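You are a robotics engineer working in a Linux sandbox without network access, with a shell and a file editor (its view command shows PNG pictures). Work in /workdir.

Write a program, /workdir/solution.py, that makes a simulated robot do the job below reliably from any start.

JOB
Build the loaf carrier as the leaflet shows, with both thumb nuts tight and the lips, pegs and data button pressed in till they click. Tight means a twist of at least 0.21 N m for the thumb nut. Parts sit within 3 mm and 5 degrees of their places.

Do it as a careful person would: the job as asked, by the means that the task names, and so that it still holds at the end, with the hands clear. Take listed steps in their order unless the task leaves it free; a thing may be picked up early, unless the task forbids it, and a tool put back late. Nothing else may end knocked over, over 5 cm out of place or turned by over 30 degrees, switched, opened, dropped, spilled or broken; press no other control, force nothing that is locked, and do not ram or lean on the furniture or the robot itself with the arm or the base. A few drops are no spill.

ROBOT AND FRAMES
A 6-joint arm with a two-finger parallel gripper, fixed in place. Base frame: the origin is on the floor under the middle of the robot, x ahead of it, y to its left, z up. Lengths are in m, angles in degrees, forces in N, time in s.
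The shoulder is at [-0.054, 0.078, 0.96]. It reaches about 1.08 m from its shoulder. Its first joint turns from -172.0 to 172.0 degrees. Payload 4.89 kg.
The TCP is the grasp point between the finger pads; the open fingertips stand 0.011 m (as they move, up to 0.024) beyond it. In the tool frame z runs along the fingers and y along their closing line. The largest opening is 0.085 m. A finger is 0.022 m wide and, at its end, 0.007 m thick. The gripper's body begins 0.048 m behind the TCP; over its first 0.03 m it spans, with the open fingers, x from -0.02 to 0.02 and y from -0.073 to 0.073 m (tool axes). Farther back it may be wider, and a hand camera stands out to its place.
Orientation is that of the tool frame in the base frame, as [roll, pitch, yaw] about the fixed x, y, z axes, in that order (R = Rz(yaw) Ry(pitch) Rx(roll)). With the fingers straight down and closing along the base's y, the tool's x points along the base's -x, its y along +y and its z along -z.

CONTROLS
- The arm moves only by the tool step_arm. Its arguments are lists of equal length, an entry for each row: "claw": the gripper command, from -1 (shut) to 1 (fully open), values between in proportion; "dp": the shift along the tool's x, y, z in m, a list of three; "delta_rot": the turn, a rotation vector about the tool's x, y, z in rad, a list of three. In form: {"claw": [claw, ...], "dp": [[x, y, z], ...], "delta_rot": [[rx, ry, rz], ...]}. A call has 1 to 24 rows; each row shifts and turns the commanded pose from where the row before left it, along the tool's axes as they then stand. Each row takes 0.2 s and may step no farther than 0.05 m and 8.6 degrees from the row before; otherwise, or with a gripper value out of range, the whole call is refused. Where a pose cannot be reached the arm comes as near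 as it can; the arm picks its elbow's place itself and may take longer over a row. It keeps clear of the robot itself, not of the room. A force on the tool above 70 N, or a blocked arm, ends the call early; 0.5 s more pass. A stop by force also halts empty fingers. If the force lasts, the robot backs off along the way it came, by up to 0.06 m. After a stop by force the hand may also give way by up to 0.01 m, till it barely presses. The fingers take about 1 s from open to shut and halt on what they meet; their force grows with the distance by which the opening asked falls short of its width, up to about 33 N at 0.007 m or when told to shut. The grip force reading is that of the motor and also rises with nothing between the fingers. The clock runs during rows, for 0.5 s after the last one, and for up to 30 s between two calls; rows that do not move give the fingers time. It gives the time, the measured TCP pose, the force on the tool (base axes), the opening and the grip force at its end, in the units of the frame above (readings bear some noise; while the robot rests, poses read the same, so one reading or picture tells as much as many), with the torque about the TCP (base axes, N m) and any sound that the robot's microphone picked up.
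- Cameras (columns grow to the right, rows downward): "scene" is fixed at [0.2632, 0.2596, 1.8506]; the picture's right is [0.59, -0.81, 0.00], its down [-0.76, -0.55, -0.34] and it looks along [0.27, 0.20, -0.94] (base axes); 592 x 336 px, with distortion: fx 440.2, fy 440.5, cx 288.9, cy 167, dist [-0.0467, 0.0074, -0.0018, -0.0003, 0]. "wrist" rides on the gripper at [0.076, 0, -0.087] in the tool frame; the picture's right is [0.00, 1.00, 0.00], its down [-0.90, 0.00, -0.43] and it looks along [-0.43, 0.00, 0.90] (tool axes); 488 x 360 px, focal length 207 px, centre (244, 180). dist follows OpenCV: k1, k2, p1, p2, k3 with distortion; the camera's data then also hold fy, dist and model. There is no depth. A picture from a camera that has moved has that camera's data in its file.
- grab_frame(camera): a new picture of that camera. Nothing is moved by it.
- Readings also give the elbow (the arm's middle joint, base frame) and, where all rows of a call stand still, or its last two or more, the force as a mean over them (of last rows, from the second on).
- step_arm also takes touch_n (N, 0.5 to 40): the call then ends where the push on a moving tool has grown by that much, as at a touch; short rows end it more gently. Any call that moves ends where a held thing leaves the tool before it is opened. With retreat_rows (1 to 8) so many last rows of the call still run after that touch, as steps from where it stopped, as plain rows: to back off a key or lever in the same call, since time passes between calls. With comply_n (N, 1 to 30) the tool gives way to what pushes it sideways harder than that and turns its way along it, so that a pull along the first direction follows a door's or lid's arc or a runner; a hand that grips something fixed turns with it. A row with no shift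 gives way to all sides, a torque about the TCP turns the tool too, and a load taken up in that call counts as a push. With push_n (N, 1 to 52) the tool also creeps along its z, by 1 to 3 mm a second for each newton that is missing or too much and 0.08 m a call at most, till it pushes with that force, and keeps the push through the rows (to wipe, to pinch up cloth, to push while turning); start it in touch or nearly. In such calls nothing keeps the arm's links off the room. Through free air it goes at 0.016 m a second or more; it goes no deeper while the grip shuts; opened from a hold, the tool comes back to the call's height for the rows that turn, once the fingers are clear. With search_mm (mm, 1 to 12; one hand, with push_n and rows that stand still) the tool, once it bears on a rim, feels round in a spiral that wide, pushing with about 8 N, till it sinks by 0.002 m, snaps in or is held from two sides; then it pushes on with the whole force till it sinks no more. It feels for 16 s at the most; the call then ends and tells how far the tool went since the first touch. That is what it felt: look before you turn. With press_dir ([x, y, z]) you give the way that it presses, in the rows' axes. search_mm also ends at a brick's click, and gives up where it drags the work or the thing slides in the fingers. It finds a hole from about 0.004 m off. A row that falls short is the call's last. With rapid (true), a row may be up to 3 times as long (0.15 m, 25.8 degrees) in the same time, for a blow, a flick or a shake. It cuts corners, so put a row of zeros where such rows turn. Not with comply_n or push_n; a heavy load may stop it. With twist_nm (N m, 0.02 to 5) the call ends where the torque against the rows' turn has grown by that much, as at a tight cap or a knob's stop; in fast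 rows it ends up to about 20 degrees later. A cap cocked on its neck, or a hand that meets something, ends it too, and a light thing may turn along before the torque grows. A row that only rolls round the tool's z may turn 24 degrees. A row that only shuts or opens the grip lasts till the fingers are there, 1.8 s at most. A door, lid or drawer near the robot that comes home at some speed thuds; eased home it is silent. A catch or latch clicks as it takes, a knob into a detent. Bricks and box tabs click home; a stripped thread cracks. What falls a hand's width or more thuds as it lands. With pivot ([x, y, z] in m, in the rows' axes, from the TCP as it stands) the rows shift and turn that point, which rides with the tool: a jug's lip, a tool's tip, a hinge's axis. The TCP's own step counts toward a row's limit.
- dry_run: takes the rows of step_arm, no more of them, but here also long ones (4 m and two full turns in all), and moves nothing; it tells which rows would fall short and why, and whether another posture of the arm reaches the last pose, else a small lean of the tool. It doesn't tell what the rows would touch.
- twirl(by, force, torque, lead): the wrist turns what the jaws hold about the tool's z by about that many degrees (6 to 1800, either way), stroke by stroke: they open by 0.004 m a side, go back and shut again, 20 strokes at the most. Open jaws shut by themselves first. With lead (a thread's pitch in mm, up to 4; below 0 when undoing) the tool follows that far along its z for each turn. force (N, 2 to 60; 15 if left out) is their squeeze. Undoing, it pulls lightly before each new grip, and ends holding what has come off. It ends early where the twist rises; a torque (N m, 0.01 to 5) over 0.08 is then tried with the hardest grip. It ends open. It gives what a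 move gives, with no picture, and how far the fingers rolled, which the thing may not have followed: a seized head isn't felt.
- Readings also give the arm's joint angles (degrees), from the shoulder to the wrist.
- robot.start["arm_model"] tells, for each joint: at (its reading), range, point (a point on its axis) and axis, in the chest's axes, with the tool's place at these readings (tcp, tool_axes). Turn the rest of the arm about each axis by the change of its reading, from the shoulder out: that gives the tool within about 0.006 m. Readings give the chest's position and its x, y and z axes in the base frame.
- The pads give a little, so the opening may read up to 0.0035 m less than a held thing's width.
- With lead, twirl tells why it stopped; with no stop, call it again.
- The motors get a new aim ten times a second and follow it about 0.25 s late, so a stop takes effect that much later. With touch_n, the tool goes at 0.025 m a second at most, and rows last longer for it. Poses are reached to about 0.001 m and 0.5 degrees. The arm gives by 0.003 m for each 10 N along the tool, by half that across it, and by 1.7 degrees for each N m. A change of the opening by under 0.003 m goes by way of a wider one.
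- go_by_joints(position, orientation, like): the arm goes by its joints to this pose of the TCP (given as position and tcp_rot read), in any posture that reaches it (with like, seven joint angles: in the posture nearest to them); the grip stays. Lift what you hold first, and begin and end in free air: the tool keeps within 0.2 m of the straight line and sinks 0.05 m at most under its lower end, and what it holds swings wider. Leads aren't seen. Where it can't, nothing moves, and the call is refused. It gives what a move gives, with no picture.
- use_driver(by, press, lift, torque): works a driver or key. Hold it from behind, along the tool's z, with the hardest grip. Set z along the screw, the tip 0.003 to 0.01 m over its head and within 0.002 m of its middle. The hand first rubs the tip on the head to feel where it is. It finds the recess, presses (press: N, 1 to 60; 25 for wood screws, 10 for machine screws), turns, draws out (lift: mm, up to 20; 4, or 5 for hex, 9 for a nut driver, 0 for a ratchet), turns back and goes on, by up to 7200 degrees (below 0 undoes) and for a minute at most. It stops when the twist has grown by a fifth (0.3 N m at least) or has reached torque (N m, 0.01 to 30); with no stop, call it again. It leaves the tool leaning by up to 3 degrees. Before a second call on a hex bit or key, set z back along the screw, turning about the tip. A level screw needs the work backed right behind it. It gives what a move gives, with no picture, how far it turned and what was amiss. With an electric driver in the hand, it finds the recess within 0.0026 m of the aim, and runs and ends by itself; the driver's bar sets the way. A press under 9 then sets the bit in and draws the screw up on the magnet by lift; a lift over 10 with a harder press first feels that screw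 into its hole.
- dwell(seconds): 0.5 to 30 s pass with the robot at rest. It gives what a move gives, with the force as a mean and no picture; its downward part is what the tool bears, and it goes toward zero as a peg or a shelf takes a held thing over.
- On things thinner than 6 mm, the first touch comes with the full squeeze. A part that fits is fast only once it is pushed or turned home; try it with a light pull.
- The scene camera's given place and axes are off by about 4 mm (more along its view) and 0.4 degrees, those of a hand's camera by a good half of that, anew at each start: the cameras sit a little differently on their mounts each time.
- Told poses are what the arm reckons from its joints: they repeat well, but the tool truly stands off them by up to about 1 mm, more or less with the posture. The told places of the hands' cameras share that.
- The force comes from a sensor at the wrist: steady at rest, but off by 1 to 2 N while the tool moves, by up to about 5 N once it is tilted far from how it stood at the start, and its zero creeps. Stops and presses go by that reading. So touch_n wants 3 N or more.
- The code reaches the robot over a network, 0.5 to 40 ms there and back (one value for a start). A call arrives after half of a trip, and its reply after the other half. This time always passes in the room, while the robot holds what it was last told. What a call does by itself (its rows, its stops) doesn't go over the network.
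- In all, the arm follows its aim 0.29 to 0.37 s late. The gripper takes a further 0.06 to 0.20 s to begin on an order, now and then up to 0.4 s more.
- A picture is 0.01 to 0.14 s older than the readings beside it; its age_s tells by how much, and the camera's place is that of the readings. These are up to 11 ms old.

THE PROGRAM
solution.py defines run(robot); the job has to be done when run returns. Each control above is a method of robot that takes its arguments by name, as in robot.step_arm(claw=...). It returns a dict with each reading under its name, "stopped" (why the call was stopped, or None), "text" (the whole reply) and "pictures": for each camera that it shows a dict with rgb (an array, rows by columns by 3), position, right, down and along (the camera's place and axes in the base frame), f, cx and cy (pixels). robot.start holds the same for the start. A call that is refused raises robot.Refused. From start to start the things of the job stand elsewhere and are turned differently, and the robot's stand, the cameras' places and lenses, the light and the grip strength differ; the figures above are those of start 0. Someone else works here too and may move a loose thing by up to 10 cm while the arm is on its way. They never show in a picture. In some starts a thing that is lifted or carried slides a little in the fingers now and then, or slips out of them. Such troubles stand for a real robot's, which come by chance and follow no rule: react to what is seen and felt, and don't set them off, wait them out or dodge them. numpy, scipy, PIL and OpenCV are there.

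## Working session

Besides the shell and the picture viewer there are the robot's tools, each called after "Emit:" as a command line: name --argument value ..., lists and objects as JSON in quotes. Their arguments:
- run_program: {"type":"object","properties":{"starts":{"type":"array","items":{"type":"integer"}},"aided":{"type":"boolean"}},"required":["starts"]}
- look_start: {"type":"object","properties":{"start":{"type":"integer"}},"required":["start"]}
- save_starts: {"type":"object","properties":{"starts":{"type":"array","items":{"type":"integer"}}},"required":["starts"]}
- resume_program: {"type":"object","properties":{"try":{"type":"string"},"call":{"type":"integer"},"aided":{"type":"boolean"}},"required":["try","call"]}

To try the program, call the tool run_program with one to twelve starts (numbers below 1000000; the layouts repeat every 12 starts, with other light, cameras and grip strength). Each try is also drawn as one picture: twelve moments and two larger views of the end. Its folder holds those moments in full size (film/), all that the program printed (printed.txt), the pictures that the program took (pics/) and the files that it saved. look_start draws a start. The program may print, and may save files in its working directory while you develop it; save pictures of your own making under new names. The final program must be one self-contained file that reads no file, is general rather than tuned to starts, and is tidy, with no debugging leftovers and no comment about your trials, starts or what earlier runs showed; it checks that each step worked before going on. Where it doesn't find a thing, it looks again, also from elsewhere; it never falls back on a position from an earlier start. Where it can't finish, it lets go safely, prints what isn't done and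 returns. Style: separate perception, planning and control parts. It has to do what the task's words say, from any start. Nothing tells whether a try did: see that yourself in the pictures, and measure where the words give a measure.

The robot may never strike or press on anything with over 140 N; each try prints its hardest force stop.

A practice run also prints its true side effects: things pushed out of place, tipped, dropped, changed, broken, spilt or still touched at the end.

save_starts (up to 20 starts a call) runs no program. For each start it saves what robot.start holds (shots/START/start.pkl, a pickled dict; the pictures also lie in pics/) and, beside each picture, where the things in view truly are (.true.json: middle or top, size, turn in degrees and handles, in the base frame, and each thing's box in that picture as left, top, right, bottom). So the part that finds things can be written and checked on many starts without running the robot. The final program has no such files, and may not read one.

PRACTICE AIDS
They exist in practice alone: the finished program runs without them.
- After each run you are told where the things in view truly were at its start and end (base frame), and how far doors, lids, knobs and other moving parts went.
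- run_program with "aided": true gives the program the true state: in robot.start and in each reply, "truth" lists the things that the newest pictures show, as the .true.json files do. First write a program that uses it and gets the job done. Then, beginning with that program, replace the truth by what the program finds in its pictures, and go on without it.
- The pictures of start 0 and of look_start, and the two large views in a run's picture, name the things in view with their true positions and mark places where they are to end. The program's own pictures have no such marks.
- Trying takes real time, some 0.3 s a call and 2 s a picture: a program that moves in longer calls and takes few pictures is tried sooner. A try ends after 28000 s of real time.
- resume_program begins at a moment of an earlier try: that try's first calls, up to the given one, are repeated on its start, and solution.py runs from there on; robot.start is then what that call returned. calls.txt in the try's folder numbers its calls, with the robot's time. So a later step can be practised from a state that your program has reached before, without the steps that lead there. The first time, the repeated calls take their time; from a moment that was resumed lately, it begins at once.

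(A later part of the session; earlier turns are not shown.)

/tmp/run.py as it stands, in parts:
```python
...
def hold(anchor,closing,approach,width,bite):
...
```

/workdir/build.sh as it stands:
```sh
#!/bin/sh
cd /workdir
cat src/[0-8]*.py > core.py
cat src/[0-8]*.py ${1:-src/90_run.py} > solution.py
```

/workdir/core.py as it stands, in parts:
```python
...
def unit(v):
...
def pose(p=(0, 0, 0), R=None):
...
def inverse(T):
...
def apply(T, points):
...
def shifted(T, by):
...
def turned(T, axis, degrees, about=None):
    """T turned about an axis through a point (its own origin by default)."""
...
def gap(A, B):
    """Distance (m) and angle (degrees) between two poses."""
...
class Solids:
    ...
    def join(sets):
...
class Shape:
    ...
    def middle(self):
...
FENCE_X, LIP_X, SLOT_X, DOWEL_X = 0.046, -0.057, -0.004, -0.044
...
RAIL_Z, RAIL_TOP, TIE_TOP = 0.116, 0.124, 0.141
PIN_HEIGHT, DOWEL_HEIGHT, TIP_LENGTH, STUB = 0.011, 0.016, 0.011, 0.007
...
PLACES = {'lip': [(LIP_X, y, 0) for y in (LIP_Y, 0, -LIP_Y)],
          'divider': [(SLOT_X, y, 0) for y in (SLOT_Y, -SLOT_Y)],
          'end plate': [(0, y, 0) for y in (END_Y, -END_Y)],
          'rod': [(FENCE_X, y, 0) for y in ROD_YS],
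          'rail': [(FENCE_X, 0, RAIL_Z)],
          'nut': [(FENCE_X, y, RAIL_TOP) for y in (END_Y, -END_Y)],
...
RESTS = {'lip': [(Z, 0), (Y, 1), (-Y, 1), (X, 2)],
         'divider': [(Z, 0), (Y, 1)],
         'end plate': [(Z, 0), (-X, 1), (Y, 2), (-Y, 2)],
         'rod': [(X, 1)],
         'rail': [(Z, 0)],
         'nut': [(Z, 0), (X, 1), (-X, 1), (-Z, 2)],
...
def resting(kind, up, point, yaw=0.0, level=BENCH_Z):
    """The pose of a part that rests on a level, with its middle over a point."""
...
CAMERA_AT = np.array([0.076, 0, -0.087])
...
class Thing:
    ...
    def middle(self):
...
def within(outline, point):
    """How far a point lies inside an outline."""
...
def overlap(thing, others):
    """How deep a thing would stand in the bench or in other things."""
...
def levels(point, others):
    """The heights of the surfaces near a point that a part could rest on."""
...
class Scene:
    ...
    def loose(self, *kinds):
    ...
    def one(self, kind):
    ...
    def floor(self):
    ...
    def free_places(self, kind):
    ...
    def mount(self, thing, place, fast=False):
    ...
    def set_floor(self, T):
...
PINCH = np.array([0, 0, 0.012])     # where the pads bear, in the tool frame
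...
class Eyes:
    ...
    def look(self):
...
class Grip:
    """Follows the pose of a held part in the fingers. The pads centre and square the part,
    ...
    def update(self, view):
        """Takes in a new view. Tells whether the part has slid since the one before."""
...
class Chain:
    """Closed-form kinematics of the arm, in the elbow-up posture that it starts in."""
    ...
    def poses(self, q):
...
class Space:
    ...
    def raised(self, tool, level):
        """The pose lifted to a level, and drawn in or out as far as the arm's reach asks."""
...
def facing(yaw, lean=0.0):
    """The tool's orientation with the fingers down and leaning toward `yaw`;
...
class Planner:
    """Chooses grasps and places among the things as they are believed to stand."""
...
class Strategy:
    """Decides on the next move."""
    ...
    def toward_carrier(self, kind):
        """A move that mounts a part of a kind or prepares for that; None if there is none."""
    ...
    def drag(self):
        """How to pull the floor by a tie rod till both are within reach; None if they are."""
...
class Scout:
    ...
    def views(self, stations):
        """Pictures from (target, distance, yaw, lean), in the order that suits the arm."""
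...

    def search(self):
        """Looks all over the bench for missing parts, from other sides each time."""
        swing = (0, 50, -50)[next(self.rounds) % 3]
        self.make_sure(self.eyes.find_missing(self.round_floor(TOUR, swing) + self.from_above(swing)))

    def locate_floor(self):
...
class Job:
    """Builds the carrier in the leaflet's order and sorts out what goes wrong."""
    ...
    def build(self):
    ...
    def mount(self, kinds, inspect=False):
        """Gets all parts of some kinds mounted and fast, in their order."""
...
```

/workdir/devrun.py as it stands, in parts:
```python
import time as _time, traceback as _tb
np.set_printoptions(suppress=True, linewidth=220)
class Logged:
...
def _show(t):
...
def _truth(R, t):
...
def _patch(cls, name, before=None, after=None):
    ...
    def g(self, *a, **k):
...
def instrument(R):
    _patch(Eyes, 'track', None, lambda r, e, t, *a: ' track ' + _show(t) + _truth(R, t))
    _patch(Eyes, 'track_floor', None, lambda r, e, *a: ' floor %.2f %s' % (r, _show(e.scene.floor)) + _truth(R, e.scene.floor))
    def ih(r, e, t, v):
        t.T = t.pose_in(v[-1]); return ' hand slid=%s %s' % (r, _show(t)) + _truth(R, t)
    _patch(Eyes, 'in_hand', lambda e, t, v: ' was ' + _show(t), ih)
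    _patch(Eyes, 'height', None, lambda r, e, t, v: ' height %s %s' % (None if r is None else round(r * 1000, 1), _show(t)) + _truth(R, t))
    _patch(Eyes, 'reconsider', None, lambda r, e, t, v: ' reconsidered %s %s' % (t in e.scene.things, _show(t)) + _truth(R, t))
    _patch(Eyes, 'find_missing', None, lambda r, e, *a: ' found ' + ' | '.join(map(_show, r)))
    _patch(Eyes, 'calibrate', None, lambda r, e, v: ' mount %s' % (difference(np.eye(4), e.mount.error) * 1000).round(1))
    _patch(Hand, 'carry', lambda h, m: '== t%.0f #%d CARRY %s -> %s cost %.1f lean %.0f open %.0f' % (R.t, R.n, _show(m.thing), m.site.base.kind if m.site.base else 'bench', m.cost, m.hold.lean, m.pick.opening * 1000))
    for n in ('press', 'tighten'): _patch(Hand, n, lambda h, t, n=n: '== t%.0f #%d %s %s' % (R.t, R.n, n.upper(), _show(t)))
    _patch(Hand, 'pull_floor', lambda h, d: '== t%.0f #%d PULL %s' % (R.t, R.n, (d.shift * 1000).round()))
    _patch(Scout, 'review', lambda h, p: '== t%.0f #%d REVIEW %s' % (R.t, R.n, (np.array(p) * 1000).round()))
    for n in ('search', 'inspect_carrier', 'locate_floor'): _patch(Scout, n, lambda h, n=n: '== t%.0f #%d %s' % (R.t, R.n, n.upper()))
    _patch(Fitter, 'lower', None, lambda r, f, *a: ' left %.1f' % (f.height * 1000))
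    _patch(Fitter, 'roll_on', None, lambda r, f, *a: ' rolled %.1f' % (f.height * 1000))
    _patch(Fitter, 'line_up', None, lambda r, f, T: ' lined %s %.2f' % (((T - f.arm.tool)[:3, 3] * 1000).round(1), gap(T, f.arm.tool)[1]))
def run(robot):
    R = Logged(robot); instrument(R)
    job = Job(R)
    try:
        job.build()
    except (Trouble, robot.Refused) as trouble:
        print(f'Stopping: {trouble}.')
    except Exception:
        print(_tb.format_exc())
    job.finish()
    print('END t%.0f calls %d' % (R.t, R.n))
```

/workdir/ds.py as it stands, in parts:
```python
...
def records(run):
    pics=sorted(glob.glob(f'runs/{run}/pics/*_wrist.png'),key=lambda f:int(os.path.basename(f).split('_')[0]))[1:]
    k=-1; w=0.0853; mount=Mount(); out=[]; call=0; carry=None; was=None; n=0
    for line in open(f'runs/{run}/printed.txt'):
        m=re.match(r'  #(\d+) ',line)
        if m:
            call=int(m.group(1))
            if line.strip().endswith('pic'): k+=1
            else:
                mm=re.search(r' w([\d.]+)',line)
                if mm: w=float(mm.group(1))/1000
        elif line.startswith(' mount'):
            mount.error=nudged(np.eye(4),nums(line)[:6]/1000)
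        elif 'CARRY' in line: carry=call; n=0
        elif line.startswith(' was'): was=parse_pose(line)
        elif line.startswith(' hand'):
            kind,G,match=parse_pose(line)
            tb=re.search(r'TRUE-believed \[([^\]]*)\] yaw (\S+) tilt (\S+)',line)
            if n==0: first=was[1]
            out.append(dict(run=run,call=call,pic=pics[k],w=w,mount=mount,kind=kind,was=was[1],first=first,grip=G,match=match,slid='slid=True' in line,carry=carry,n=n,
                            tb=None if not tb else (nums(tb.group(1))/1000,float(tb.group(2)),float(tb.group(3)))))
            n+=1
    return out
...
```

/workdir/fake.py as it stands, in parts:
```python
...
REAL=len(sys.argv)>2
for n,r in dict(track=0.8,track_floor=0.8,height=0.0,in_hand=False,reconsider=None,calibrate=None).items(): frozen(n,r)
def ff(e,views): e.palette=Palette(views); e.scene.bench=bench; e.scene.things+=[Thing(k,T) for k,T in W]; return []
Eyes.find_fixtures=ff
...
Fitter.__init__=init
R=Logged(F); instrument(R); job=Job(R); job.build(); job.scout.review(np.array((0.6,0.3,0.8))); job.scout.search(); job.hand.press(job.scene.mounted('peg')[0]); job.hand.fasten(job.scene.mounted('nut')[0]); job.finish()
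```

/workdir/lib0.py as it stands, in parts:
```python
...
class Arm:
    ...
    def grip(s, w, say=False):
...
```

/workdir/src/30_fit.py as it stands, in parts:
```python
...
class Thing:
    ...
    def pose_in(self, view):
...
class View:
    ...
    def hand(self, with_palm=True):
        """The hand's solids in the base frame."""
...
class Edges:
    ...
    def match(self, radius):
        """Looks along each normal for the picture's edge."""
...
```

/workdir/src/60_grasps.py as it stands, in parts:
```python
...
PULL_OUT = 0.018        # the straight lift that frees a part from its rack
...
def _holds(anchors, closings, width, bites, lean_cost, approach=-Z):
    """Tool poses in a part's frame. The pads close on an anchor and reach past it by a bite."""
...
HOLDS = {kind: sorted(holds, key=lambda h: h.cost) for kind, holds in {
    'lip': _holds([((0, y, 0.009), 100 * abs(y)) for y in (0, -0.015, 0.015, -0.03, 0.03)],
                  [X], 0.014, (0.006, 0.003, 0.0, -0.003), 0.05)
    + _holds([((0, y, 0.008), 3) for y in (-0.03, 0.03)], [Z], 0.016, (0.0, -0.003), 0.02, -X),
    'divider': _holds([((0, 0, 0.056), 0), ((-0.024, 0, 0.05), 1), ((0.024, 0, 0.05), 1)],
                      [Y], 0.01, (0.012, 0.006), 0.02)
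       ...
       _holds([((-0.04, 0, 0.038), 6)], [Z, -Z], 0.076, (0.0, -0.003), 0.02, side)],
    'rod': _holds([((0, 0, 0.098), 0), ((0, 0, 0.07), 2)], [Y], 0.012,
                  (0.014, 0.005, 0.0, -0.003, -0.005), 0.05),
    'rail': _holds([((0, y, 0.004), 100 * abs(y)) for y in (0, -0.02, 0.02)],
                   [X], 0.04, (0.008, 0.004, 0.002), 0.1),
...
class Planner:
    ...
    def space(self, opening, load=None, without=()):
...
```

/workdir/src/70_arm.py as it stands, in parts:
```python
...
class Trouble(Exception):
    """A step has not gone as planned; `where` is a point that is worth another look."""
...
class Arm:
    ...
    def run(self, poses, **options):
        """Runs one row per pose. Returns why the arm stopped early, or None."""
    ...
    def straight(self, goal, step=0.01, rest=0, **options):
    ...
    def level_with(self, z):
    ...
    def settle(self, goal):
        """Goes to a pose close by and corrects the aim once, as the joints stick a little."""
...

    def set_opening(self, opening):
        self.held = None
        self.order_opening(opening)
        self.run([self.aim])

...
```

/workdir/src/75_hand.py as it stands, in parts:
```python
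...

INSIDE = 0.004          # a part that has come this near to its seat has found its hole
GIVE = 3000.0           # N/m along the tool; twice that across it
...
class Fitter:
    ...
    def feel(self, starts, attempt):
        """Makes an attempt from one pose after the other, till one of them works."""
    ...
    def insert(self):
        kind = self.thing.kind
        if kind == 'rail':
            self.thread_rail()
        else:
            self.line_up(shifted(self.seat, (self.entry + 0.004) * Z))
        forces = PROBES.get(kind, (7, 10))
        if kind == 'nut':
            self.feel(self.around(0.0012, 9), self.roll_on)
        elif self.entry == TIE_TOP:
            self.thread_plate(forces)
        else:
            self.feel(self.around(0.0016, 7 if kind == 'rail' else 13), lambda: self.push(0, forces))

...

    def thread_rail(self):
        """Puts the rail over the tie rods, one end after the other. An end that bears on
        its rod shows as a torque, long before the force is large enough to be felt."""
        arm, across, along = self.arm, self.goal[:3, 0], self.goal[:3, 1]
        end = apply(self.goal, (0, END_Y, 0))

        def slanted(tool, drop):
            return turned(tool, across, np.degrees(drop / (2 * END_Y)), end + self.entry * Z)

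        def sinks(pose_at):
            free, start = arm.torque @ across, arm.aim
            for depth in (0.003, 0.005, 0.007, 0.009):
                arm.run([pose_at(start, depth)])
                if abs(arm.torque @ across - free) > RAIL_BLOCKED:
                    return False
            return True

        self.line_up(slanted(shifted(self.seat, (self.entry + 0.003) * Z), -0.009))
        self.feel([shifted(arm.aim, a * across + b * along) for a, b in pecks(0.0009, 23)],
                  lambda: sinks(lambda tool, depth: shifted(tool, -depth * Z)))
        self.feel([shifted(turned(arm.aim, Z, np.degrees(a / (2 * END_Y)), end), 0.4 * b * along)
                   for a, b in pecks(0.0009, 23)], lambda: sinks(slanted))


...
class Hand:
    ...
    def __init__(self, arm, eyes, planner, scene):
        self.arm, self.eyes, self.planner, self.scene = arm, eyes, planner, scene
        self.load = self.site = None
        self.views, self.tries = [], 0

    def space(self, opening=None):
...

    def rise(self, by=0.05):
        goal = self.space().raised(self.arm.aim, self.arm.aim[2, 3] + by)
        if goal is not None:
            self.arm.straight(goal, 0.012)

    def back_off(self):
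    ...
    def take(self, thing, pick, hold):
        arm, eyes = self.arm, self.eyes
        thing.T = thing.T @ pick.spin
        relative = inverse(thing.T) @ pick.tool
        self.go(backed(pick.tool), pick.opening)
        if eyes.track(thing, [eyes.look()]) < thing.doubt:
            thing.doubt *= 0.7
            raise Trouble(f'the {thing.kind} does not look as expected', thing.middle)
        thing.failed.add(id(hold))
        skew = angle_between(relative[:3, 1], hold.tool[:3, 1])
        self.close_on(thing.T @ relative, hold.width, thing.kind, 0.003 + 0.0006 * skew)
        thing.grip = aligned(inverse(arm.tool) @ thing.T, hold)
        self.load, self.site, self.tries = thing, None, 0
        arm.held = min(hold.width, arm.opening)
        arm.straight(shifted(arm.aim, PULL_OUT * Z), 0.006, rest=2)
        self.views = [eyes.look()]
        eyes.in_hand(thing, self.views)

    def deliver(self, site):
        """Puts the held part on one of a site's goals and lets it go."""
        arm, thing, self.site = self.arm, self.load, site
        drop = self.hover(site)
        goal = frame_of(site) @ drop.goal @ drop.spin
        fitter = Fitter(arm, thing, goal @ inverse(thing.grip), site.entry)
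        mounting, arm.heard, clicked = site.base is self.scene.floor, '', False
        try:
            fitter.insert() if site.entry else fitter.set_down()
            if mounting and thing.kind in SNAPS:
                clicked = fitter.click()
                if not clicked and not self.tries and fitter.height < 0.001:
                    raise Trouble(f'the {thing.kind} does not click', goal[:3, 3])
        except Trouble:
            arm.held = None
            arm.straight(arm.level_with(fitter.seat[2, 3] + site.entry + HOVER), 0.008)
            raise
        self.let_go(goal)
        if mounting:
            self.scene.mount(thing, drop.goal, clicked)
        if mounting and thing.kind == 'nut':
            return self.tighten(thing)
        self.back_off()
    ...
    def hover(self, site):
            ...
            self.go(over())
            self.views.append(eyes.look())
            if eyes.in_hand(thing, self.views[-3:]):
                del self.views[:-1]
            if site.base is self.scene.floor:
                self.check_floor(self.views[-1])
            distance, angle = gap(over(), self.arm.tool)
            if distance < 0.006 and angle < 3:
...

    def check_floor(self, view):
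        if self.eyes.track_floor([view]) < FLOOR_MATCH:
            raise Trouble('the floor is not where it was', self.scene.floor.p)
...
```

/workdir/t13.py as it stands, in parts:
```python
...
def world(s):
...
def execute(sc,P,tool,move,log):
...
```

```bash
cd /workdir && python3 - <<'E'
p='src/75_hand.py'; s=open(p).read()
a=s.index("INSIDE = 0.004"); b=s.index("    def thread_rail(self):")
s=s[:a]+'''GIVE = 3000.0           # N/m; how the arm gives along the tool
PROBES = {'peg': (7, 20), 'button': (7, 20), 'rail': (8, 14), 'end plate': (7, 12, 17)}
ON_THREAD = 0.0105      # a nut that stands lower than this is past the end of its rod
RAIL_BLOCKED = 0.33     # N m about the TCP when one end of the rail bears on a tie rod
PAST_THREAD = 0.112     # an end plate that stands lower than this is on the plain part of its rod


def pecks(pitch, count):
    """Offsets on a honeycomb, nearest first; the first coordinate is the less certain one."""
    points = [(i + j / 2, 0.866 * j) for i in range(-5, 6) for j in range(-3, 4)]
    return pitch * np.array(sorted(points, key=lambda p: np.hypot(p[0] / 1.5, p[1]))[:count])


class Fitter:
    """Brings a held part down to its seat; `seat` is the tool's pose once it is there."""

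    def __init__(self, arm, thing, seat, entry):
        self.arm, self.thing, self.seat, self.entry = arm, thing, seat, entry
        self.goal = seat @ thing.grip
        self.slack = 0.0025 if thing.kind == 'rail' else 0.004
        self.hindered = False

    @property
    def height(self):
        return self.arm.tool[2, 3] - self.seat[2, 3]

    def _trouble(self, what):
        return Trouble(f'the {self.thing.kind} {what}', self.goal[:3, 3])

    def lower(self, height, force, step=0.002):
        """Goes down to a height over the seat, or till it pushes with a force."""
        return self.arm.straight(self.arm.level_with(self.seat[2, 3] + height), step, touch_n=force)

    def push(self, height=0.0, step=0.002):
        """Pushes down with rising forces. Tells whether the part has got to a height."""
        for force in PROBES.get(self.thing.kind, (7, 10)):
            self.lower(height - 0.003 - force / GIVE, force, step)
            if self.height < height + self.slack:
                return True
        self.hindered = True
        return False

    def work_in(self, height=0.0, step=0.002):
        """Pushes down to a height, feeling round for the hole wherever the part bears on a rim."""
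        last = np.inf
        while not self.push(height, step):
            if self.height > last - 0.002:
                raise self._trouble('does not go in')
            last = self.height
            self.arm.search()

    def peck(self, starts, attempt):
        """Makes an attempt from one pose after the other, till one of them works."""
        arm = self.arm
        for i, start in enumerate(starts):
            if i:
                arm.straight(arm.level_with(start[2, 3]), 0.006)
                arm.straight(start)
            if attempt():
                return
        raise self._trouble('does not go in')

    def line_up(self, tool):
        if self.arm.straight(tool, 0.004, touch_n=7):
            raise self._trouble('meets something too early')
        self.arm.settle(tool)

    def set_down(self):
        """Stands the part on a flat surface."""
        self.line_up(shifted(self.seat, 0.01 * Z))
        self.lower(-0.012, 4)

    def insert(self):
        kind = self.thing.kind
        if kind == 'rail':
            self.thread_rail()
        else:
            self.line_up(shifted(self.seat, (self.entry + 0.005) * Z))
        if kind == 'nut':
            across = unit(self.arm.aim[:3, 0] * (1, 1, 0))
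            self.peck([shifted(self.arm.aim, a * across + b * np.cross(Z, across))
                       for a, b in pecks(0.0012, 9)], self.roll_on)
        elif self.entry == TIE_TOP:
            self.thread_plate()
        else:
            self.work_in()

    def click(self):
        """Presses ever harder till the part clicks. Tells whether it has."""
        for force in (15, 25, 33):
            if 'snap' not in self.arm.heard:
                self.lower(-0.003 - force / GIVE, force)
        return 'snap' in self.arm.heard

    def roll_on(self):
        """Rolls a nut, pushing lightly, till it sinks to where the thread takes it."""
        arm = self.arm
        self.lower(0.003, 4)
        axis = apply(arm.aim, self.thing.grip[:3, 3])
        arm.run([turned(arm.aim, Z, -8 * k, axis) for k in range(1, 12)], push_n=5)
        return self.height < ON_THREAD

    def thread_plate(self):
        """Puts an end plate over its tie rod, slides it down and swings it on to the dowel."""
        self.work_in(PAST_THREAD)
        self.work_in(DOWEL_HEIGHT + 0.01, 0.005)
        rod, start = apply(self.goal, (FENCE_X, 0, 0)), self.arm.level_with(self.seat[2, 3] + 0.02)
        self.peck([turned(start, Z, swing, rod) for swing in (0, 0.8, -0.8, 1.6, -1.6, 2.6, -2.6)],
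                  self.push)

'''+s[b:]
s=s.replace("self.feel(","self.peck(")
s=s.replace("""        self.load = self.site = None
        self.views, self.tries = [], 0
""","""        self.load = self.grip = self.site = None
        self.tries = 0
""")
s=s.replace("""        self.load, self.site, self.tries = thing, None, 0
        arm.held = min(hold.width, arm.opening)
        arm.straight(shifted(arm.aim, PULL_OUT * Z), 0.006, rest=2)
        self.views = [eyes.look()]
        eyes.in_hand(thing, self.views)
""","""        self.load, self.grip, self.site, self.tries = thing, Grip(thing), None, 0
        arm.held = min(hold.width, arm.opening)
        arm.straight(shifted(arm.aim, PULL_OUT * Z), 0.006, rest=2)
        for _ in range(4):
            if arm.opening > hold.width + 0.002:        # still held askew by its slot
                self.grip.touched = True
                self.rise(0.01, 0.003)
        self.grip.update(eyes.look())
""")
s=s.replace("""    def rise(self, by=0.05):
        goal = self.space().raised(self.arm.aim, self.arm.aim[2, 3] + by)
        if goal is not None:
            self.arm.straight(goal, 0.012)
""","""    def rise(self, by=0.05, step=0.012):
        goal = self.space().raised(self.arm.aim, self.arm.aim[2, 3] + by)
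        if goal is not None:
            self.arm.straight(goal, step, rest=1)
""")
s=s.replace("""                    raise Trouble(f'the {thing.kind} does not click', goal[:3, 3])
        except Trouble:
            arm.held = None
""","""                    raise Trouble(f'the {thing.kind} does not click', goal[:3, 3])
            elif fitter.hindered:
                self.check_grip(goal)
        except Trouble:
            arm.held, self.grip.touched = None, True
""")
s=s.replace("""            self.views.append(eyes.look())
            if eyes.in_hand(thing, self.views[-3:]):
                del self.views[:-1]
            if site.base is self.scene.floor:
                self.check_floor(self.views[-1])
""","""            view = eyes.look()
            self.grip.update(view)
            if site.base is self.scene.floor:
                self.check_floor(view)
""")
s=s.replace("""    def check_floor(self, view):
""","""    def check_grip(self, goal):
        \"\"\"Makes sure that the held part has gone in, and has not just slid in the fingers.\"\"\"
        self.grip.touched = True
        self.grip.update(self.eyes.look())
        distance, angle = gap(self.arm.tool @ self.load.grip, goal)
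        if distance > 0.006 or angle > 5:
            raise Trouble(f'the {self.load.kind} has slid in the fingers', goal[:3, 3])

    def check_floor(self, view):
""")
open(p,'w').write(s)
p='src/70_arm.py'; s=open(p).read()
s=s.replace("""    def set_opening(self, opening):""","""    def search(self):
        \"\"\"Feels round in a spiral, pushing straight down, till the held part sinks.\"\"\"
        self.run([self.aim] * 2, push_n=3, search_mm=4, press_dir=(-self.aim[2, :3]).tolist())

    def set_opening(self, opening):""")
open(p,'w').write(s)
E
grep -n "def _holds" -A14 src/60_grasps.py
```

```text
19:def _holds(anchors, closings, width, bites, lean_cost, approach=-Z):
20-    """Tool poses in a part's frame. The pads close on an anchor and reach past it by a bite."""
21-    leans = [0] + [k * a for a in (7, 15, 25, 35, 45, 55, 70, 90, 120, 135, 150) for k in (1, -1)]
22-    holds = []
23-    for (anchor, cost), y, lean, bite in itertools.product(anchors, closings, leans + [180], bites):
24-        z = turn(y, lean) @ approach
25-        tcp = np.array(anchor) - z * (fingertip_z(width) - bite)
26-        cost += lean_cost * abs(lean) + 300 * (bites[0] - bite)
27-        holds.append(Hold(cost, pose(tcp, np.stack([np.cross(y, z), y, z], 1)), width,
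28-                          angle_between(z, -Z)))
29-    return holds
30-
31-
32-HOLDS = {kind: sorted(holds, key=lambda h: h.cost) for kind, holds in {
33-    'lip': _holds([((0, y, 0.009), 100 * abs(y)) for y in (0, -0.015, 0.015, -0.03, 0.03)],
```

```bash
cd /workdir && python3 - <<'E'
p='src/75_hand.py'; s=open(p).read()
s=s.replace("""        if self.arm.straight(tool, 0.004, touch_n=7):
            raise self._trouble('meets something too early')
""","""        self.arm.straight(tool, 0.004, touch_n=7)
        if self.arm.tool[2, 3] > tool[2, 3] + 0.003:
            raise self._trouble('meets something too early')
""")
open(p,'w').write(s)
p='src/60_grasps.py'; s=open(p).read()
s=s.replace("""    'rod': _holds([((0, 0, 0.098), 0), ((0, 0, 0.07), 2)], [Y], 0.012,
                  (0.014, 0.005, 0.0, -0.003, -0.005), 0.05),
""","""    'rod': [h for h in _holds([((0, 0, 0.098), 0), ((0, 0, 0.07), 2)], [Y], 0.012,
                              (0.014, 0.005, 0.0, -0.003, -0.005), 0.05) if not _end_on(h)],
""")
s=s.replace('''    return holds


HOLDS''','''    return holds


def _end_on(hold):
    """Tells whether the camera would look along the part's axis, and not see it slide."""
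    return abs(unit(CAMERA_AT - PINCH) @ hold.tool[2, :3]) > np.cos(np.radians(25))


HOLDS''')
open(p,'w').write(s)
E
./build.sh; cat t13.py
```

```text
from dv import *
import time,sys,pickle
start=pickle.load(open('shots/0/start.pkl','rb'))
def world(s):
    err,W,bench=pickle.load(open(f'/tmp/all{s}.pkl','rb'))
    return Scene([Thing(k,T) for k,T in W],bench)
def execute(sc,P,tool,move,log):
    t=move.thing; pk=move.pick
    r=P.space(pk.opening).route(tool,backed(pk.tool))
    t.T=t.T@pk.spin; t.grip=aligned(inverse(pk.tool)@t.T,move.hold)
    up=shifted(pk.tool,PULL_OUT*Z)
    d=P.drop(t,t.grip,move.hold.width,move.site)
    if d is None: log.append('NODROP'); t.grip=None; return tool
    seat=frame_of(move.site)@d.goal@d.spin@inverse(t.grip)
    r2=P.space(move.hold.width,t).route(up,shifted(seat,(move.site.entry+HOVER)*Z))
    t.grip=None
    if move.site.base is sc.floor: sc.mount(t,d.goal,True)
    else: t.T=frame_of(move.site)@d.goal
    log.append('%s%s c%.1f l%.0f%s%s'%(t.kind[:3],'' if t.place is not None else '>'+(move.site.base.kind if move.site.base else 'bench'),move.cost,move.hold.lean,'' if r else ' NOROUTE1','' if r2 else ' NOROUTE2'))
    return backed(seat)
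if __name__=='__main__':
  for s in map(int,sys.argv[1:]):
    sc=world(s); c=Chain(start); P=Planner(c,sc.things); S=Strategy(P,sc); log=[]; t0=time.time()
    tool=pose((0.5,0.3,1.05),facing(0))
    for kind in PLACES:
        n=0
        while sc.free_places(kind) and n<10:
            n+=1; t1=time.time(); m=S.toward_carrier(kind)
            if not m: log.append('STUCK '+kind); break
            tool=execute(sc,P,tool,m,log)
            if time.time()-t1>3: log[-1]+=' (%.0fs)'%(time.time()-t1)
        if kind=='lip':
            for t in S.in_floors_way():
                m=S.parking(t); log.append('way')
                if m: tool=execute(sc,P,tool,m,log)
                else: log.append('NOPARK')
            d=S.drag()
            if d:
                log.append('DRAG %s c%s spare %s'%((d.shift*1000).round(),np.round(gap(sc.floor.T,d.poses[-1]),3),np.round(S._nut_reach(d.poses[-1]),3)))
                for h in (0.03,0.06,0.133):
                    T=P.reach_for(apply(sc.floor.T,d.rod+h*Z),0.03,0.008,(0,15,30,45))
                    if T is not None: log.append('h%.2f l%.0f'%(h,180-tilt(T))); break
                else: log.append('NOGRIP')
                sc.set_floor(d.poses[-1])
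            for t in sc.loose(*STUBBY):
                if S.shut_in_later(t):
                    m=S.parking(t); log.append('early')
                    if m: tool=execute(sc,P,tool,m,log)
                    else: log.append('NOPARK')
    print(s,'%.0fs'%(time.time()-t0),' | '.join(log),flush=True)
```

```bash
cd /workdir && python3 - <<'E'
s=open('devrun.py').read()
s=s.replace("import time as _time, traceback as _tb","""import time as _time, traceback as _tb, pickle as _pk, builtins as _bi, re as _re
_LOG=open('log.txt','w'); _STATES={}; _COUNT=[0]; LIMIT=[1900,10]
class Enough(Exception): pass
def print(*a):
    line=' '.join(map(str,a)); _LOG.write(line+'\\n'); _LOG.flush()
    if _re.match(r'Setback|Stopping|Not |The loaf|END|Trace',line): _bi.print(('#%d '%_R[0].n if _R else '')+line)
    if line.startswith('Setback'):
        _COUNT[0]+=1
        if _COUNT[0]>LIMIT[1]: _COUNT[0]=-99; raise Enough()
_R=[]
def dump(job):
    e=job.hand.eyes
    _STATES[_R[0].n]=dict(things=[(t.kind,t.T,t.place,t.fast) for t in job.scene.things],bench=job.scene.bench,mount=e.mount.error,palette=e.palette.bench,seat=e.seat)
    _pk.dump(_STATES,open('states.pkl','wb'))""")
a=s.index("    def ih("); b=s.index("    _patch(Eyes, 'height'")
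s=s[:a]+"""    def ih(r, g, v):
        t = g.thing; t.T = t.pose_in(v); return ' hand slid=%s %s' % (r, _show(t)) + _truth(R, t)
    _patch(Grip, 'update', lambda g, v: ' was ' + _show(g.thing), ih)
"""+s[b:]
s=s.replace("""def run(robot):
    R = Logged(robot); instrument(R)
    job = Job(R)
    try:
        job.build()
""","""def run(robot):
    main(robot, lambda job: job.build())
def main(robot, what):
    R = Logged(robot); _R.append(R); instrument(R)
    job = Job(R)
    adv = Job.advance
    def advance(j, kind):
        if R.t > LIMIT[0]: raise Enough()
        dump(j); return adv(j, kind)
    Job.advance = advance
    try:
        what(job)
    except Enough:
        print('Stopping: dev limit')
""")
s=s.replace("    _patch(Fitter, 'roll_on'","    _patch(Arm, 'search', lambda a: ' SEARCH-MM')\n    _patch(Fitter, 'roll_on'")
open('devrun.py','w').write(s)
s=open('fake.py').read()
s=s.replace("height=0.0,in_hand=False,","height=0.0,")
s=s.replace("def ff(e,views)","_up=Grip.update\ndef up(g,v):\n    G=g.thing.grip\n    if REAL: _up(g,v)\n    g.thing.grip=g.start=G; return False\nGrip.update=up\ndef ff(e,views)")
s=s.replace("R=Logged(F); instrument(R)","R=Logged(F); S._R.append(R); instrument(R)")
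open('fake.py','w').write(s)
s=open('ds.py').read(); s=s.replace("open(f'runs/{run}/printed.txt')","open(f'runs/{run}/log.txt' if os.path.exists(f'runs/{run}/log.txt') else f'runs/{run}/printed.txt')"); open('ds.py','w').write(s)
E
cat > lg.sh <<'E'
#!/bin/sh
f=runs/$1/log.txt; [ -f $f ] || f=runs/$1/printed.txt
grep -E "^(==|Setback|Stopping|Not |The loaf|END|Trace|[A-Za-z]*Error| SEARCH)|slid=True|thud|pop|crack|out of reach" $f | grep -v LOCATE | sed -E 's/ \[ *-?0\. +-?0\. +/ [/; s/TRUE-believed/TB/; s/  +/ /g' | cut -c1-${2:-130}
E
cat > seg.sh <<'E'
#!/bin/sh
f=runs/$1/log.txt; [ -f $f ] || f=runs/$1/printed.txt
awk -v a=$2 -v b=$3 '/^  #[0-9]+ /{n=substr($1,2)+0} n>=a && n<=b' $f | grep -v -e " pic$" -e "^ was " | sed -E 's/stopped in row //; s/TRUE-believed/TB/; s/touch_n/tn/; s/step_/s/; s/, / /g; s/  +/ /g' | cut -c1-${4:-170}
E
./build.sh devrun.py && time python3 fake.py 18 real 2>&1 | tail -5; tail -3 log.txt; python3 fake.py 20 2>&1 | tail
```

```text
#457 The loaf carrier is built.
  #456 t846 step_6  [791.5 202.4 955.8] [180.0, 0.0, -166.06] F[0, 0, 0] T[0, 0, 0] w47.0  heard=snap
  #457 t850 step_18  [ 791.5  202.4 1150. ] [180.0, 0.0, -166.06] F[0, 0, 0] T[0, 0, 0] w47.0  heard=snap
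The loaf carrier is built.
#497 The loaf carrier is built.
real	0m29.515s
user	0m30.584s
sys	0m0.392s
```

```bash
cd /workdir && cat > t25.py <<'E'
# a dropped part lying at random: is there a way to get it mounted?
from t13 import *
import core
kind=sys.argv[1]; rng=np.random.default_rng(1)
for trial in range(int(sys.argv[2])):
    s=12+trial%12; sc=world(s); c=Chain(start); P=Planner(c,sc.things); S=Strategy(P,sc); log=[]; t0=time.time()
    d=S.drag()
    if d: sc.set_floor(d.poses[-1])
    for k in PLACES:
        for t in sc.loose(k)[(k==kind):][:(rng.integers(len(PLACES[k])) if k==kind else 9)]: sc.mount(t,sc.free_places(k)[0],True)
        if k==kind: break
    t=sc.loose(kind)[0]; home=t.middle[:2]
    while True:
        p=home+(sc.floor.p[:2]-home)*rng.uniform(0,1.1)+rng.normal(0,0.04,2)
        up=RESTS[kind][rng.integers(len(RESTS[kind]))][0]
        lev=levels(p,sc.things)[-1]
        t.T=resting(kind,up,p,rng.uniform(0,360),lev)
        if overlap(t,sc.things)<0.001 and within(sc.bench,p)>0.03: break
    for o in sc.loose(kind):
        if o is not t: sc.things.remove(o)
    tool=pose((0.5,0.3,1.05),facing(0)); head='%d %s up%s lev%.3f fl%s'%(s,p.round(2),up.astype(int),lev,(apply(inverse(sc.floor.T),t.middle)[:2]*1000).round())
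    for n in range(6):
        if t.place is not None: break
        m=S.toward_carrier(kind)
        if not m: log.append('STUCK'); break
        tool=execute(sc,P,tool,m,log)
    print(head,'%.0fs'%(time.time()-t0),' | '.join(log),flush=True)
E
(for k in rod "end plate" divider lip nut peg button; do echo "== $k"; timeout 1500 python3 t25.py "$k" 24; done > /tmp/t25.txt 2>&1 &)
```

```text
(no output)
```

Emit:
run_program --starts '[12,13,14,15,16,17,18,19,20,21,22,23]' --aided true

```text
start 12: the program ran to its end; ended at 401 s after 206 calls; force stops 0; side effects: none; picture: runs/020_start12/film.png
truly, at the start (base frame, m): carrier floor middle [0.656, 0.44, 0.819], turned -89.0 degrees; end plate middle [0.66, 0.81, 0.802], turned -90.0 degrees; divider middle [0.49, 0.81, 0.787], turned -90.0 degrees; end plate middle [0.66, 0.73, 0.802], turned -90.0 degrees; divider middle [0.49, 0.73, 0.787], turned -90.0 degrees; fence rod middle [0.615, 0.138, 0.814], turned -90.0 degrees; fence rod middle [0.615, 0.08, 0.814], turned -90.0 degrees; fence rod middle [0.615, 0.022, 0.814], turned -90.0 degrees; fence rod middle [0.675, 0.138, 0.814], turned -90.0 degrees; fence rod middle [0.675, 0.08, 0.814], turned -90.0 degrees; fence rod middle [0.675, 0.022, 0.814], turned -90.0 degrees; top rail middle [0.455, 0.425, 0.756], turned -90.0 degrees; lip strip middle [0.399, 0.695, 0.748], turned -87.0 degrees; lip strip middle [0.486, 0.655, 0.748], turned 2.0 degrees; lip strip middle [0.52, 0.299, 0.748], turned 75.0 degrees; thumb nut middle [0.419, 0.415, 0.749], turned -143.0 degrees
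truly, at the end (base frame, m): carrier floor middle [0.647, 0.428, 0.819], turned -87.0 degrees; end plate middle [0.831, -0.072, 0.798], turned -90.0 degrees; divider middle [0.64, 0.492, 0.788], turned 93.0 degrees; end plate middle [0.657, 0.232, 0.815], turned -87.0 degrees; divider middle [0.646, 0.364, 0.788], turned -87.0 degrees; fence rod middle [0.615, 0.138, 0.814], turned -90.0 degrees; fence rod middle [0.615, 0.08, 0.814], turned -90.0 degrees; fence rod middle [0.615, 0.022, 0.814], turned -90.0 degrees; fence rod middle [0.675, 0.138, 0.814], turned -90.0 degrees; fence rod middle [0.675, 0.08, 0.814], turned -90.0 degrees; fence rod middle [0.675, 0.022, 0.814], turned -90.0 degrees; top rail middle [0.455, 0.425, 0.756], turned -90.0 degrees; lip strip middle [0.59, 0.425, 0.765], turned -87.0 degrees; lip strip middle [0.596, 0.297, 0.765], turned 93.0 degrees; lip strip middle [0.584, 0.553, 0.765], turned 93.0 degrees; thumb nut middle [0.419, 0.415, 0.749], turned -143.0 degrees
~~~~~~~~~^^^^^^^^^^^^^^^^^^^^^^^^^^^^^^^^^^^^^^^^^^^
  File "solution.py", line 2744, in mount
    if not self.persist(lambda: self.advance(kind), 2 * len(PLACES[kind]) + 12):
           ~~~~~~~~~~~~^^^^^^^^^^^^^^^^^^^^^^^^^^^^^^^^^^^^^^^^^^^^^^^^^^^^^^^^
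  File "solution.py", line 2758, in persist
    if step():
       ~~~~^^
  File "solution.py", line 2744, in <lambda>
    if not self.persist(lambda: self.advance(kind), 2 * len(PLACES[kind]) + 12):
                                ~~~~~~~~~~~~^^^^^^
  File "solution.py", line 2919, in advance
    dump(j); return adv(j, kind)
                    ~~~^^^^^^^^^
  File "solution.py", line 2800, in advance
    self.hand.carry(move)
    ~~~~~~~~~~~~~~~^^^^^^
  File "solution.py", line 2888, in g
    t0 = _time.process_time(); r = f(self, *a, **k); dt = _time.process_time() - t0
                                   ~^^^^^^^^^^^^^^^
  File "solution.py", line 2411, in carry
    self.deliver(move.site)
    ~~~~~~~~~~~~^^^^^^^^^^^
  File "solution.py", line 2442, in deliver
    fitter.insert() if site.entry else fitter.set_down()
    ~~~~~~~~~~~~~^^
  File "solution.py", line 2297, in insert
    self.thread_plate()
    ~~~~~~~~~~~~~~~~~^^
  File "solution.py", line 2318, in thread_plate
    self.work_in(PAST_THREAD)
    ~~~~~~~~~~~~^^^^^^^^^^^^^
  File "solution.py", line 2262, in work_in
    self.arm.search()
    ~~~~~~~~~~~~~~~^^
  File "solution.py", line 2888, in g
    t0 = _time.process_time(); r = f(self, *a, **k); dt = _time.process_time() - t0
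                                   ~^^^^^^^^^^^^^^^
  File "solution.py", line 2194, in search
    self.run([self.aim] * 2, push_n=3, search_mm=4, press_dir=(-self.aim[2, :3]).tolist())
    ~~~~~~~~^^^^^^^^^^^^^^^^^^^^^^^^^^^^^^^^^^^^^^^^^^^^^^^^^^^^^^^^^^^^^^^^^^^^^^^^^^^^^^
  File "solution.py", line 2153, in run
    stop = self._read(self.robot.step_arm(**self._rows(chunk), **options))
                      ~~~~~~~~~~~~~~~~~~~^^^^^^^^^^^^^^^^^^^^^^^^^^^^^^^^
  File "solution.py", line 2864, in call
    opt = ' '.join('%s=%s' % (a, round(b, 3)) for a, b in k.items() if a not in ('claw', 'dp', 'delta_rot'))
  File "solution.py", line 2864, in <genexpr>
    opt = ' '.join('%s=%s' % (a, round(b, 3)) for a, b in k.items() if a not in ('claw', 'dp', 'delta_rot'))
                                 ~~~~~^^^^^^
TypeError: type list doesn't define __round__ method

#206 Not mounted and fast: 1 x end plate, 6 x rod, 1 x rail, 2 x nut, 1 x button, 2 x peg.
#206 END t401 calls 206

start 13: the program ran to its end; ended at 486 s after 253 calls; force stops 0; side effects: none; picture: runs/020_start13/film.png
truly, at the start (base frame, m): carrier floor middle [0.752, 0.403, 0.819], turned -89.0 degrees; end plate middle [0.76, 0.76, 0.802], turned -90.0 degrees; divider middle [0.59, 0.76, 0.787], turned -90.0 degrees; end plate middle [0.76, 0.68, 0.802], turned -90.0 degrees; divider middle [0.59, 0.68, 0.787], turned -90.0 degrees; fence rod middle [0.715, 0.088, 0.814], turned -90.0 degrees; fence rod middle [0.715, 0.03, 0.814], turned -90.0 degrees; fence rod middle [0.715, -0.028, 0.814], turned -90.0 degrees; fence rod middle [0.775, 0.088, 0.814], turned -90.0 degrees; fence rod middle [0.775, 0.03, 0.814], turned -90.0 degrees; fence rod middle [0.775, -0.028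, 0.814], turned -90.0 degrees; top rail middle [0.555, 0.375, 0.756], turned -90.0 degrees; lip strip middle [0.622, 0.502, 0.748], turned -87.0 degrees; lip strip middle [0.883, 0.589, 0.748], turned -84.0 degrees; lip strip middle [0.85, 0.217, 0.748], turned 82.0 degrees; thumb nut middle [0.703, -0.106, 0.749], turned -62.0 degrees
truly, at the end (base frame, m): carrier floor middle [0.712, 0.39, 0.819], turned -77.0 degrees; end plate middle [0.87, -0.136, 0.798], turned -101.0 degrees; divider middle [0.694, 0.451, 0.788], turned 103.0 degrees; end plate middle [0.755, 0.198, 0.815], turned -77.0 degrees; divider middle [0.722, 0.326, 0.788], turned -77.0 degrees; fence rod middle [0.715, 0.088, 0.814], turned -90.0 degrees; fence rod middle [0.715, 0.03, 0.814], turned -90.0 degrees; fence rod middle [0.715, -0.028, 0.814], turned -90.0 degrees; fence rod middle [0.775, 0.088, 0.814], turned -90.0 degrees; fence rod middle [0.775, 0.03, 0.814], turned -90.0 degrees; fence rod middle [0.775, -0.028, 0.814], turned -90.0 degrees; top rail middle [0.555, 0.375, 0.756], turned -90.0 degrees; lip strip middle [0.628, 0.502, 0.765], turned -77.0 degrees; lip strip middle [0.685, 0.252, 0.765], turned -77.0 degrees; lip strip middle [0.657, 0.377, 0.765], turned 103.0 degrees; thumb nut middle [0.703, -0.106, 0.749], turned -62.0 degrees
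 mount
    if not self.persist(lambda: self.advance(kind), 2 * len(PLACES[kind]) + 12):
           ~~~~~~~~~~~~^^^^^^^^^^^^^^^^^^^^^^^^^^^^^^^^^^^^^^^^^^^^^^^^^^^^^^^^
  File "solution.py", line 2758, in persist
    if step():
       ~~~~^^
  File "solution.py", line 2744, in <lambda>
    if not self.persist(lambda: self.advance(kind), 2 * len(PLACES[kind]) + 12):
                                ~~~~~~~~~~~~^^^^^^
  File "solution.py", line 2919, in advance
    dump(j); return adv(j, kind)
                    ~~~^^^^^^^^^
  File "solution.py", line 2800, in advance
    self.hand.carry(move)
    ~~~~~~~~~~~~~~~^^^^^^
  File "solution.py", line 2888, in g
    t0 = _time.process_time(); r = f(self, *a, **k); dt = _time.process_time() - t0
                                   ~^^^^^^^^^^^^^^^
  File "solution.py", line 2411, in carry
    self.deliver(move.site)
    ~~~~~~~~~~~~^^^^^^^^^^^
  File "solution.py", line 2442, in deliver
    fitter.insert() if site.entry else fitter.set_down()
    ~~~~~~~~~~~~~^^
  File "solution.py", line 2297, in insert
    self.thread_plate()
    ~~~~~~~~~~~~~~~~~^^
  File "solution.py", line 2319, in thread_plate
    self.work_in(DOWEL_HEIGHT + 0.01, 0.005)
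    ~~~~~~~~~~~~^^^^^^^^^^^^^^^^^^^^^^^^^^^^
  File "solution.py", line 2262, in work_in
    self.arm.search()
    ~~~~~~~~~~~~~~~^^
  File "solution.py", line 2888, in g
    t0 = _time.process_time(); r = f(self, *a, **k); dt = _time.process_time() - t0
                                   ~^^^^^^^^^^^^^^^
  File "solution.py", line 2194, in search
    self.run([self.aim] * 2, push_n=3, search_mm=4, press_dir=(-self.aim[2, :3]).tolist())
    ~~~~~~~~^^^^^^^^^^^^^^^^^^^^^^^^^^^^^^^^^^^^^^^^^^^^^^^^^^^^^^^^^^^^^^^^^^^^^^^^^^^^^^
  File "solution.py", line 2153, in run
    stop = self._read(self.robot.step_arm(**self._rows(chunk), **options))
                      ~~~~~~~~~~~~~~~~~~~^^^^^^^^^^^^^^^^^^^^^^^^^^^^^^^^
  File "solution.py", line 2864, in call
    opt = ' '.join('%s=%s' % (a, round(b, 3)) for a, b in k.items() if a not in ('claw', 'dp', 'delta_rot'))
  File "solution.py", line 2864, in <genexpr>
    opt = ' '.join('%s=%s' % (a, round(b, 3)) for a, b in k.items() if a not in ('claw', 'dp', 'delta_rot'))
                                 ~~~~~^^^^^^
TypeError: type list doesn't define __round__ method

#244 Setback: the end plate has been put down unsteadily.
#253 Not mounted and fast: 1 x end plate, 6 x rod, 1 x rail, 2 x nut, 1 x button, 2 x peg.
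#253 END t486 calls 253

start 14: the program ran to its end; ended at 311 s after 157 calls; force stops 0; side effects: none; picture: runs/020_start14/film.png
truly, at the start (base frame, m): carrier floor middle [0.65, 0.425, 0.819], turned -90.0 degrees; end plate middle [0.66, 0.81, 0.802], turned -90.0 degrees; divider middle [0.49, 0.81, 0.787], turned -90.0 degrees; end plate middle [0.66, 0.73, 0.802], turned -90.0 degrees; divider middle [0.49, 0.73, 0.787], turned -90.0 degrees; fence rod middle [0.615, 0.138, 0.814], turned -90.0 degrees; fence rod middle [0.615, 0.08, 0.814], turned -90.0 degrees; fence rod middle [0.615, 0.022, 0.814], turned -90.0 degrees; fence rod middle [0.675, 0.138, 0.814], turned -90.0 degrees; fence rod middle [0.675, 0.08, 0.814], turned -90.0 degrees; fence rod middle [0.675, 0.022, 0.814], turned -90.0 degrees; top rail middle [0.455, 0.425, 0.756], turned -90.0 degrees; lip strip middle [0.497, 0.902, 0.748], turned -53.0 degrees; lip strip middle [0.612, 0.653, 0.748], turned -177.0 degrees; lip strip middle [0.67, 0.183, 0.748], turned 159.0 degrees; thumb nut middle [0.623, -0.019, 0.749], turned -115.0 degrees
truly, at the end (base frame, m): carrier floor middle [0.65, 0.425, 0.819], turned -90.0 degrees; end plate middle [0.66, 0.81, 0.802], turned -90.0 degrees; divider middle [0.49, 0.81, 0.787], turned -90.0 degrees; end plate middle [0.66, 0.73, 0.802], turned -90.0 degrees; divider middle [0.49, 0.73, 0.787], turned -90.0 degrees; fence rod middle [0.615, 0.138, 0.814], turned -90.0 degrees; fence rod middle [0.615, 0.08, 0.814], turned -90.0 degrees; fence rod middle [0.615, 0.022, 0.814], turned -90.0 degrees; fence rod middle [0.675, 0.138, 0.814], turned -90.0 degrees; fence rod middle [0.675, 0.08, 0.814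], turned -90.0 degrees; fence rod middle [0.675, 0.022, 0.814], turned -90.0 degrees; top rail middle [0.455, 0.425, 0.756], turned -90.0 degrees; lip strip middle [0.497, 0.902, 0.748], turned -53.0 degrees; lip strip middle [0.593, 0.425, 0.765], turned -90.0 degrees; thumb nut middle [0.623, -0.019, 0.749], turned -115.0 degrees; thumb nut middle [0.4, 0.276, 0.749], turned 119.0 degrees
#71 Setback: the lip does not look as expected.
#80 Setback: the lip does not look as expected.
#88 Setback: the lip does not look as expected.
#96 Setback: the lip does not look as expected.
#105 Setback: the lip does not look as expected.
#113 Setback: the lip does not look as expected.
#121 Setback: the lip does not look as expected.
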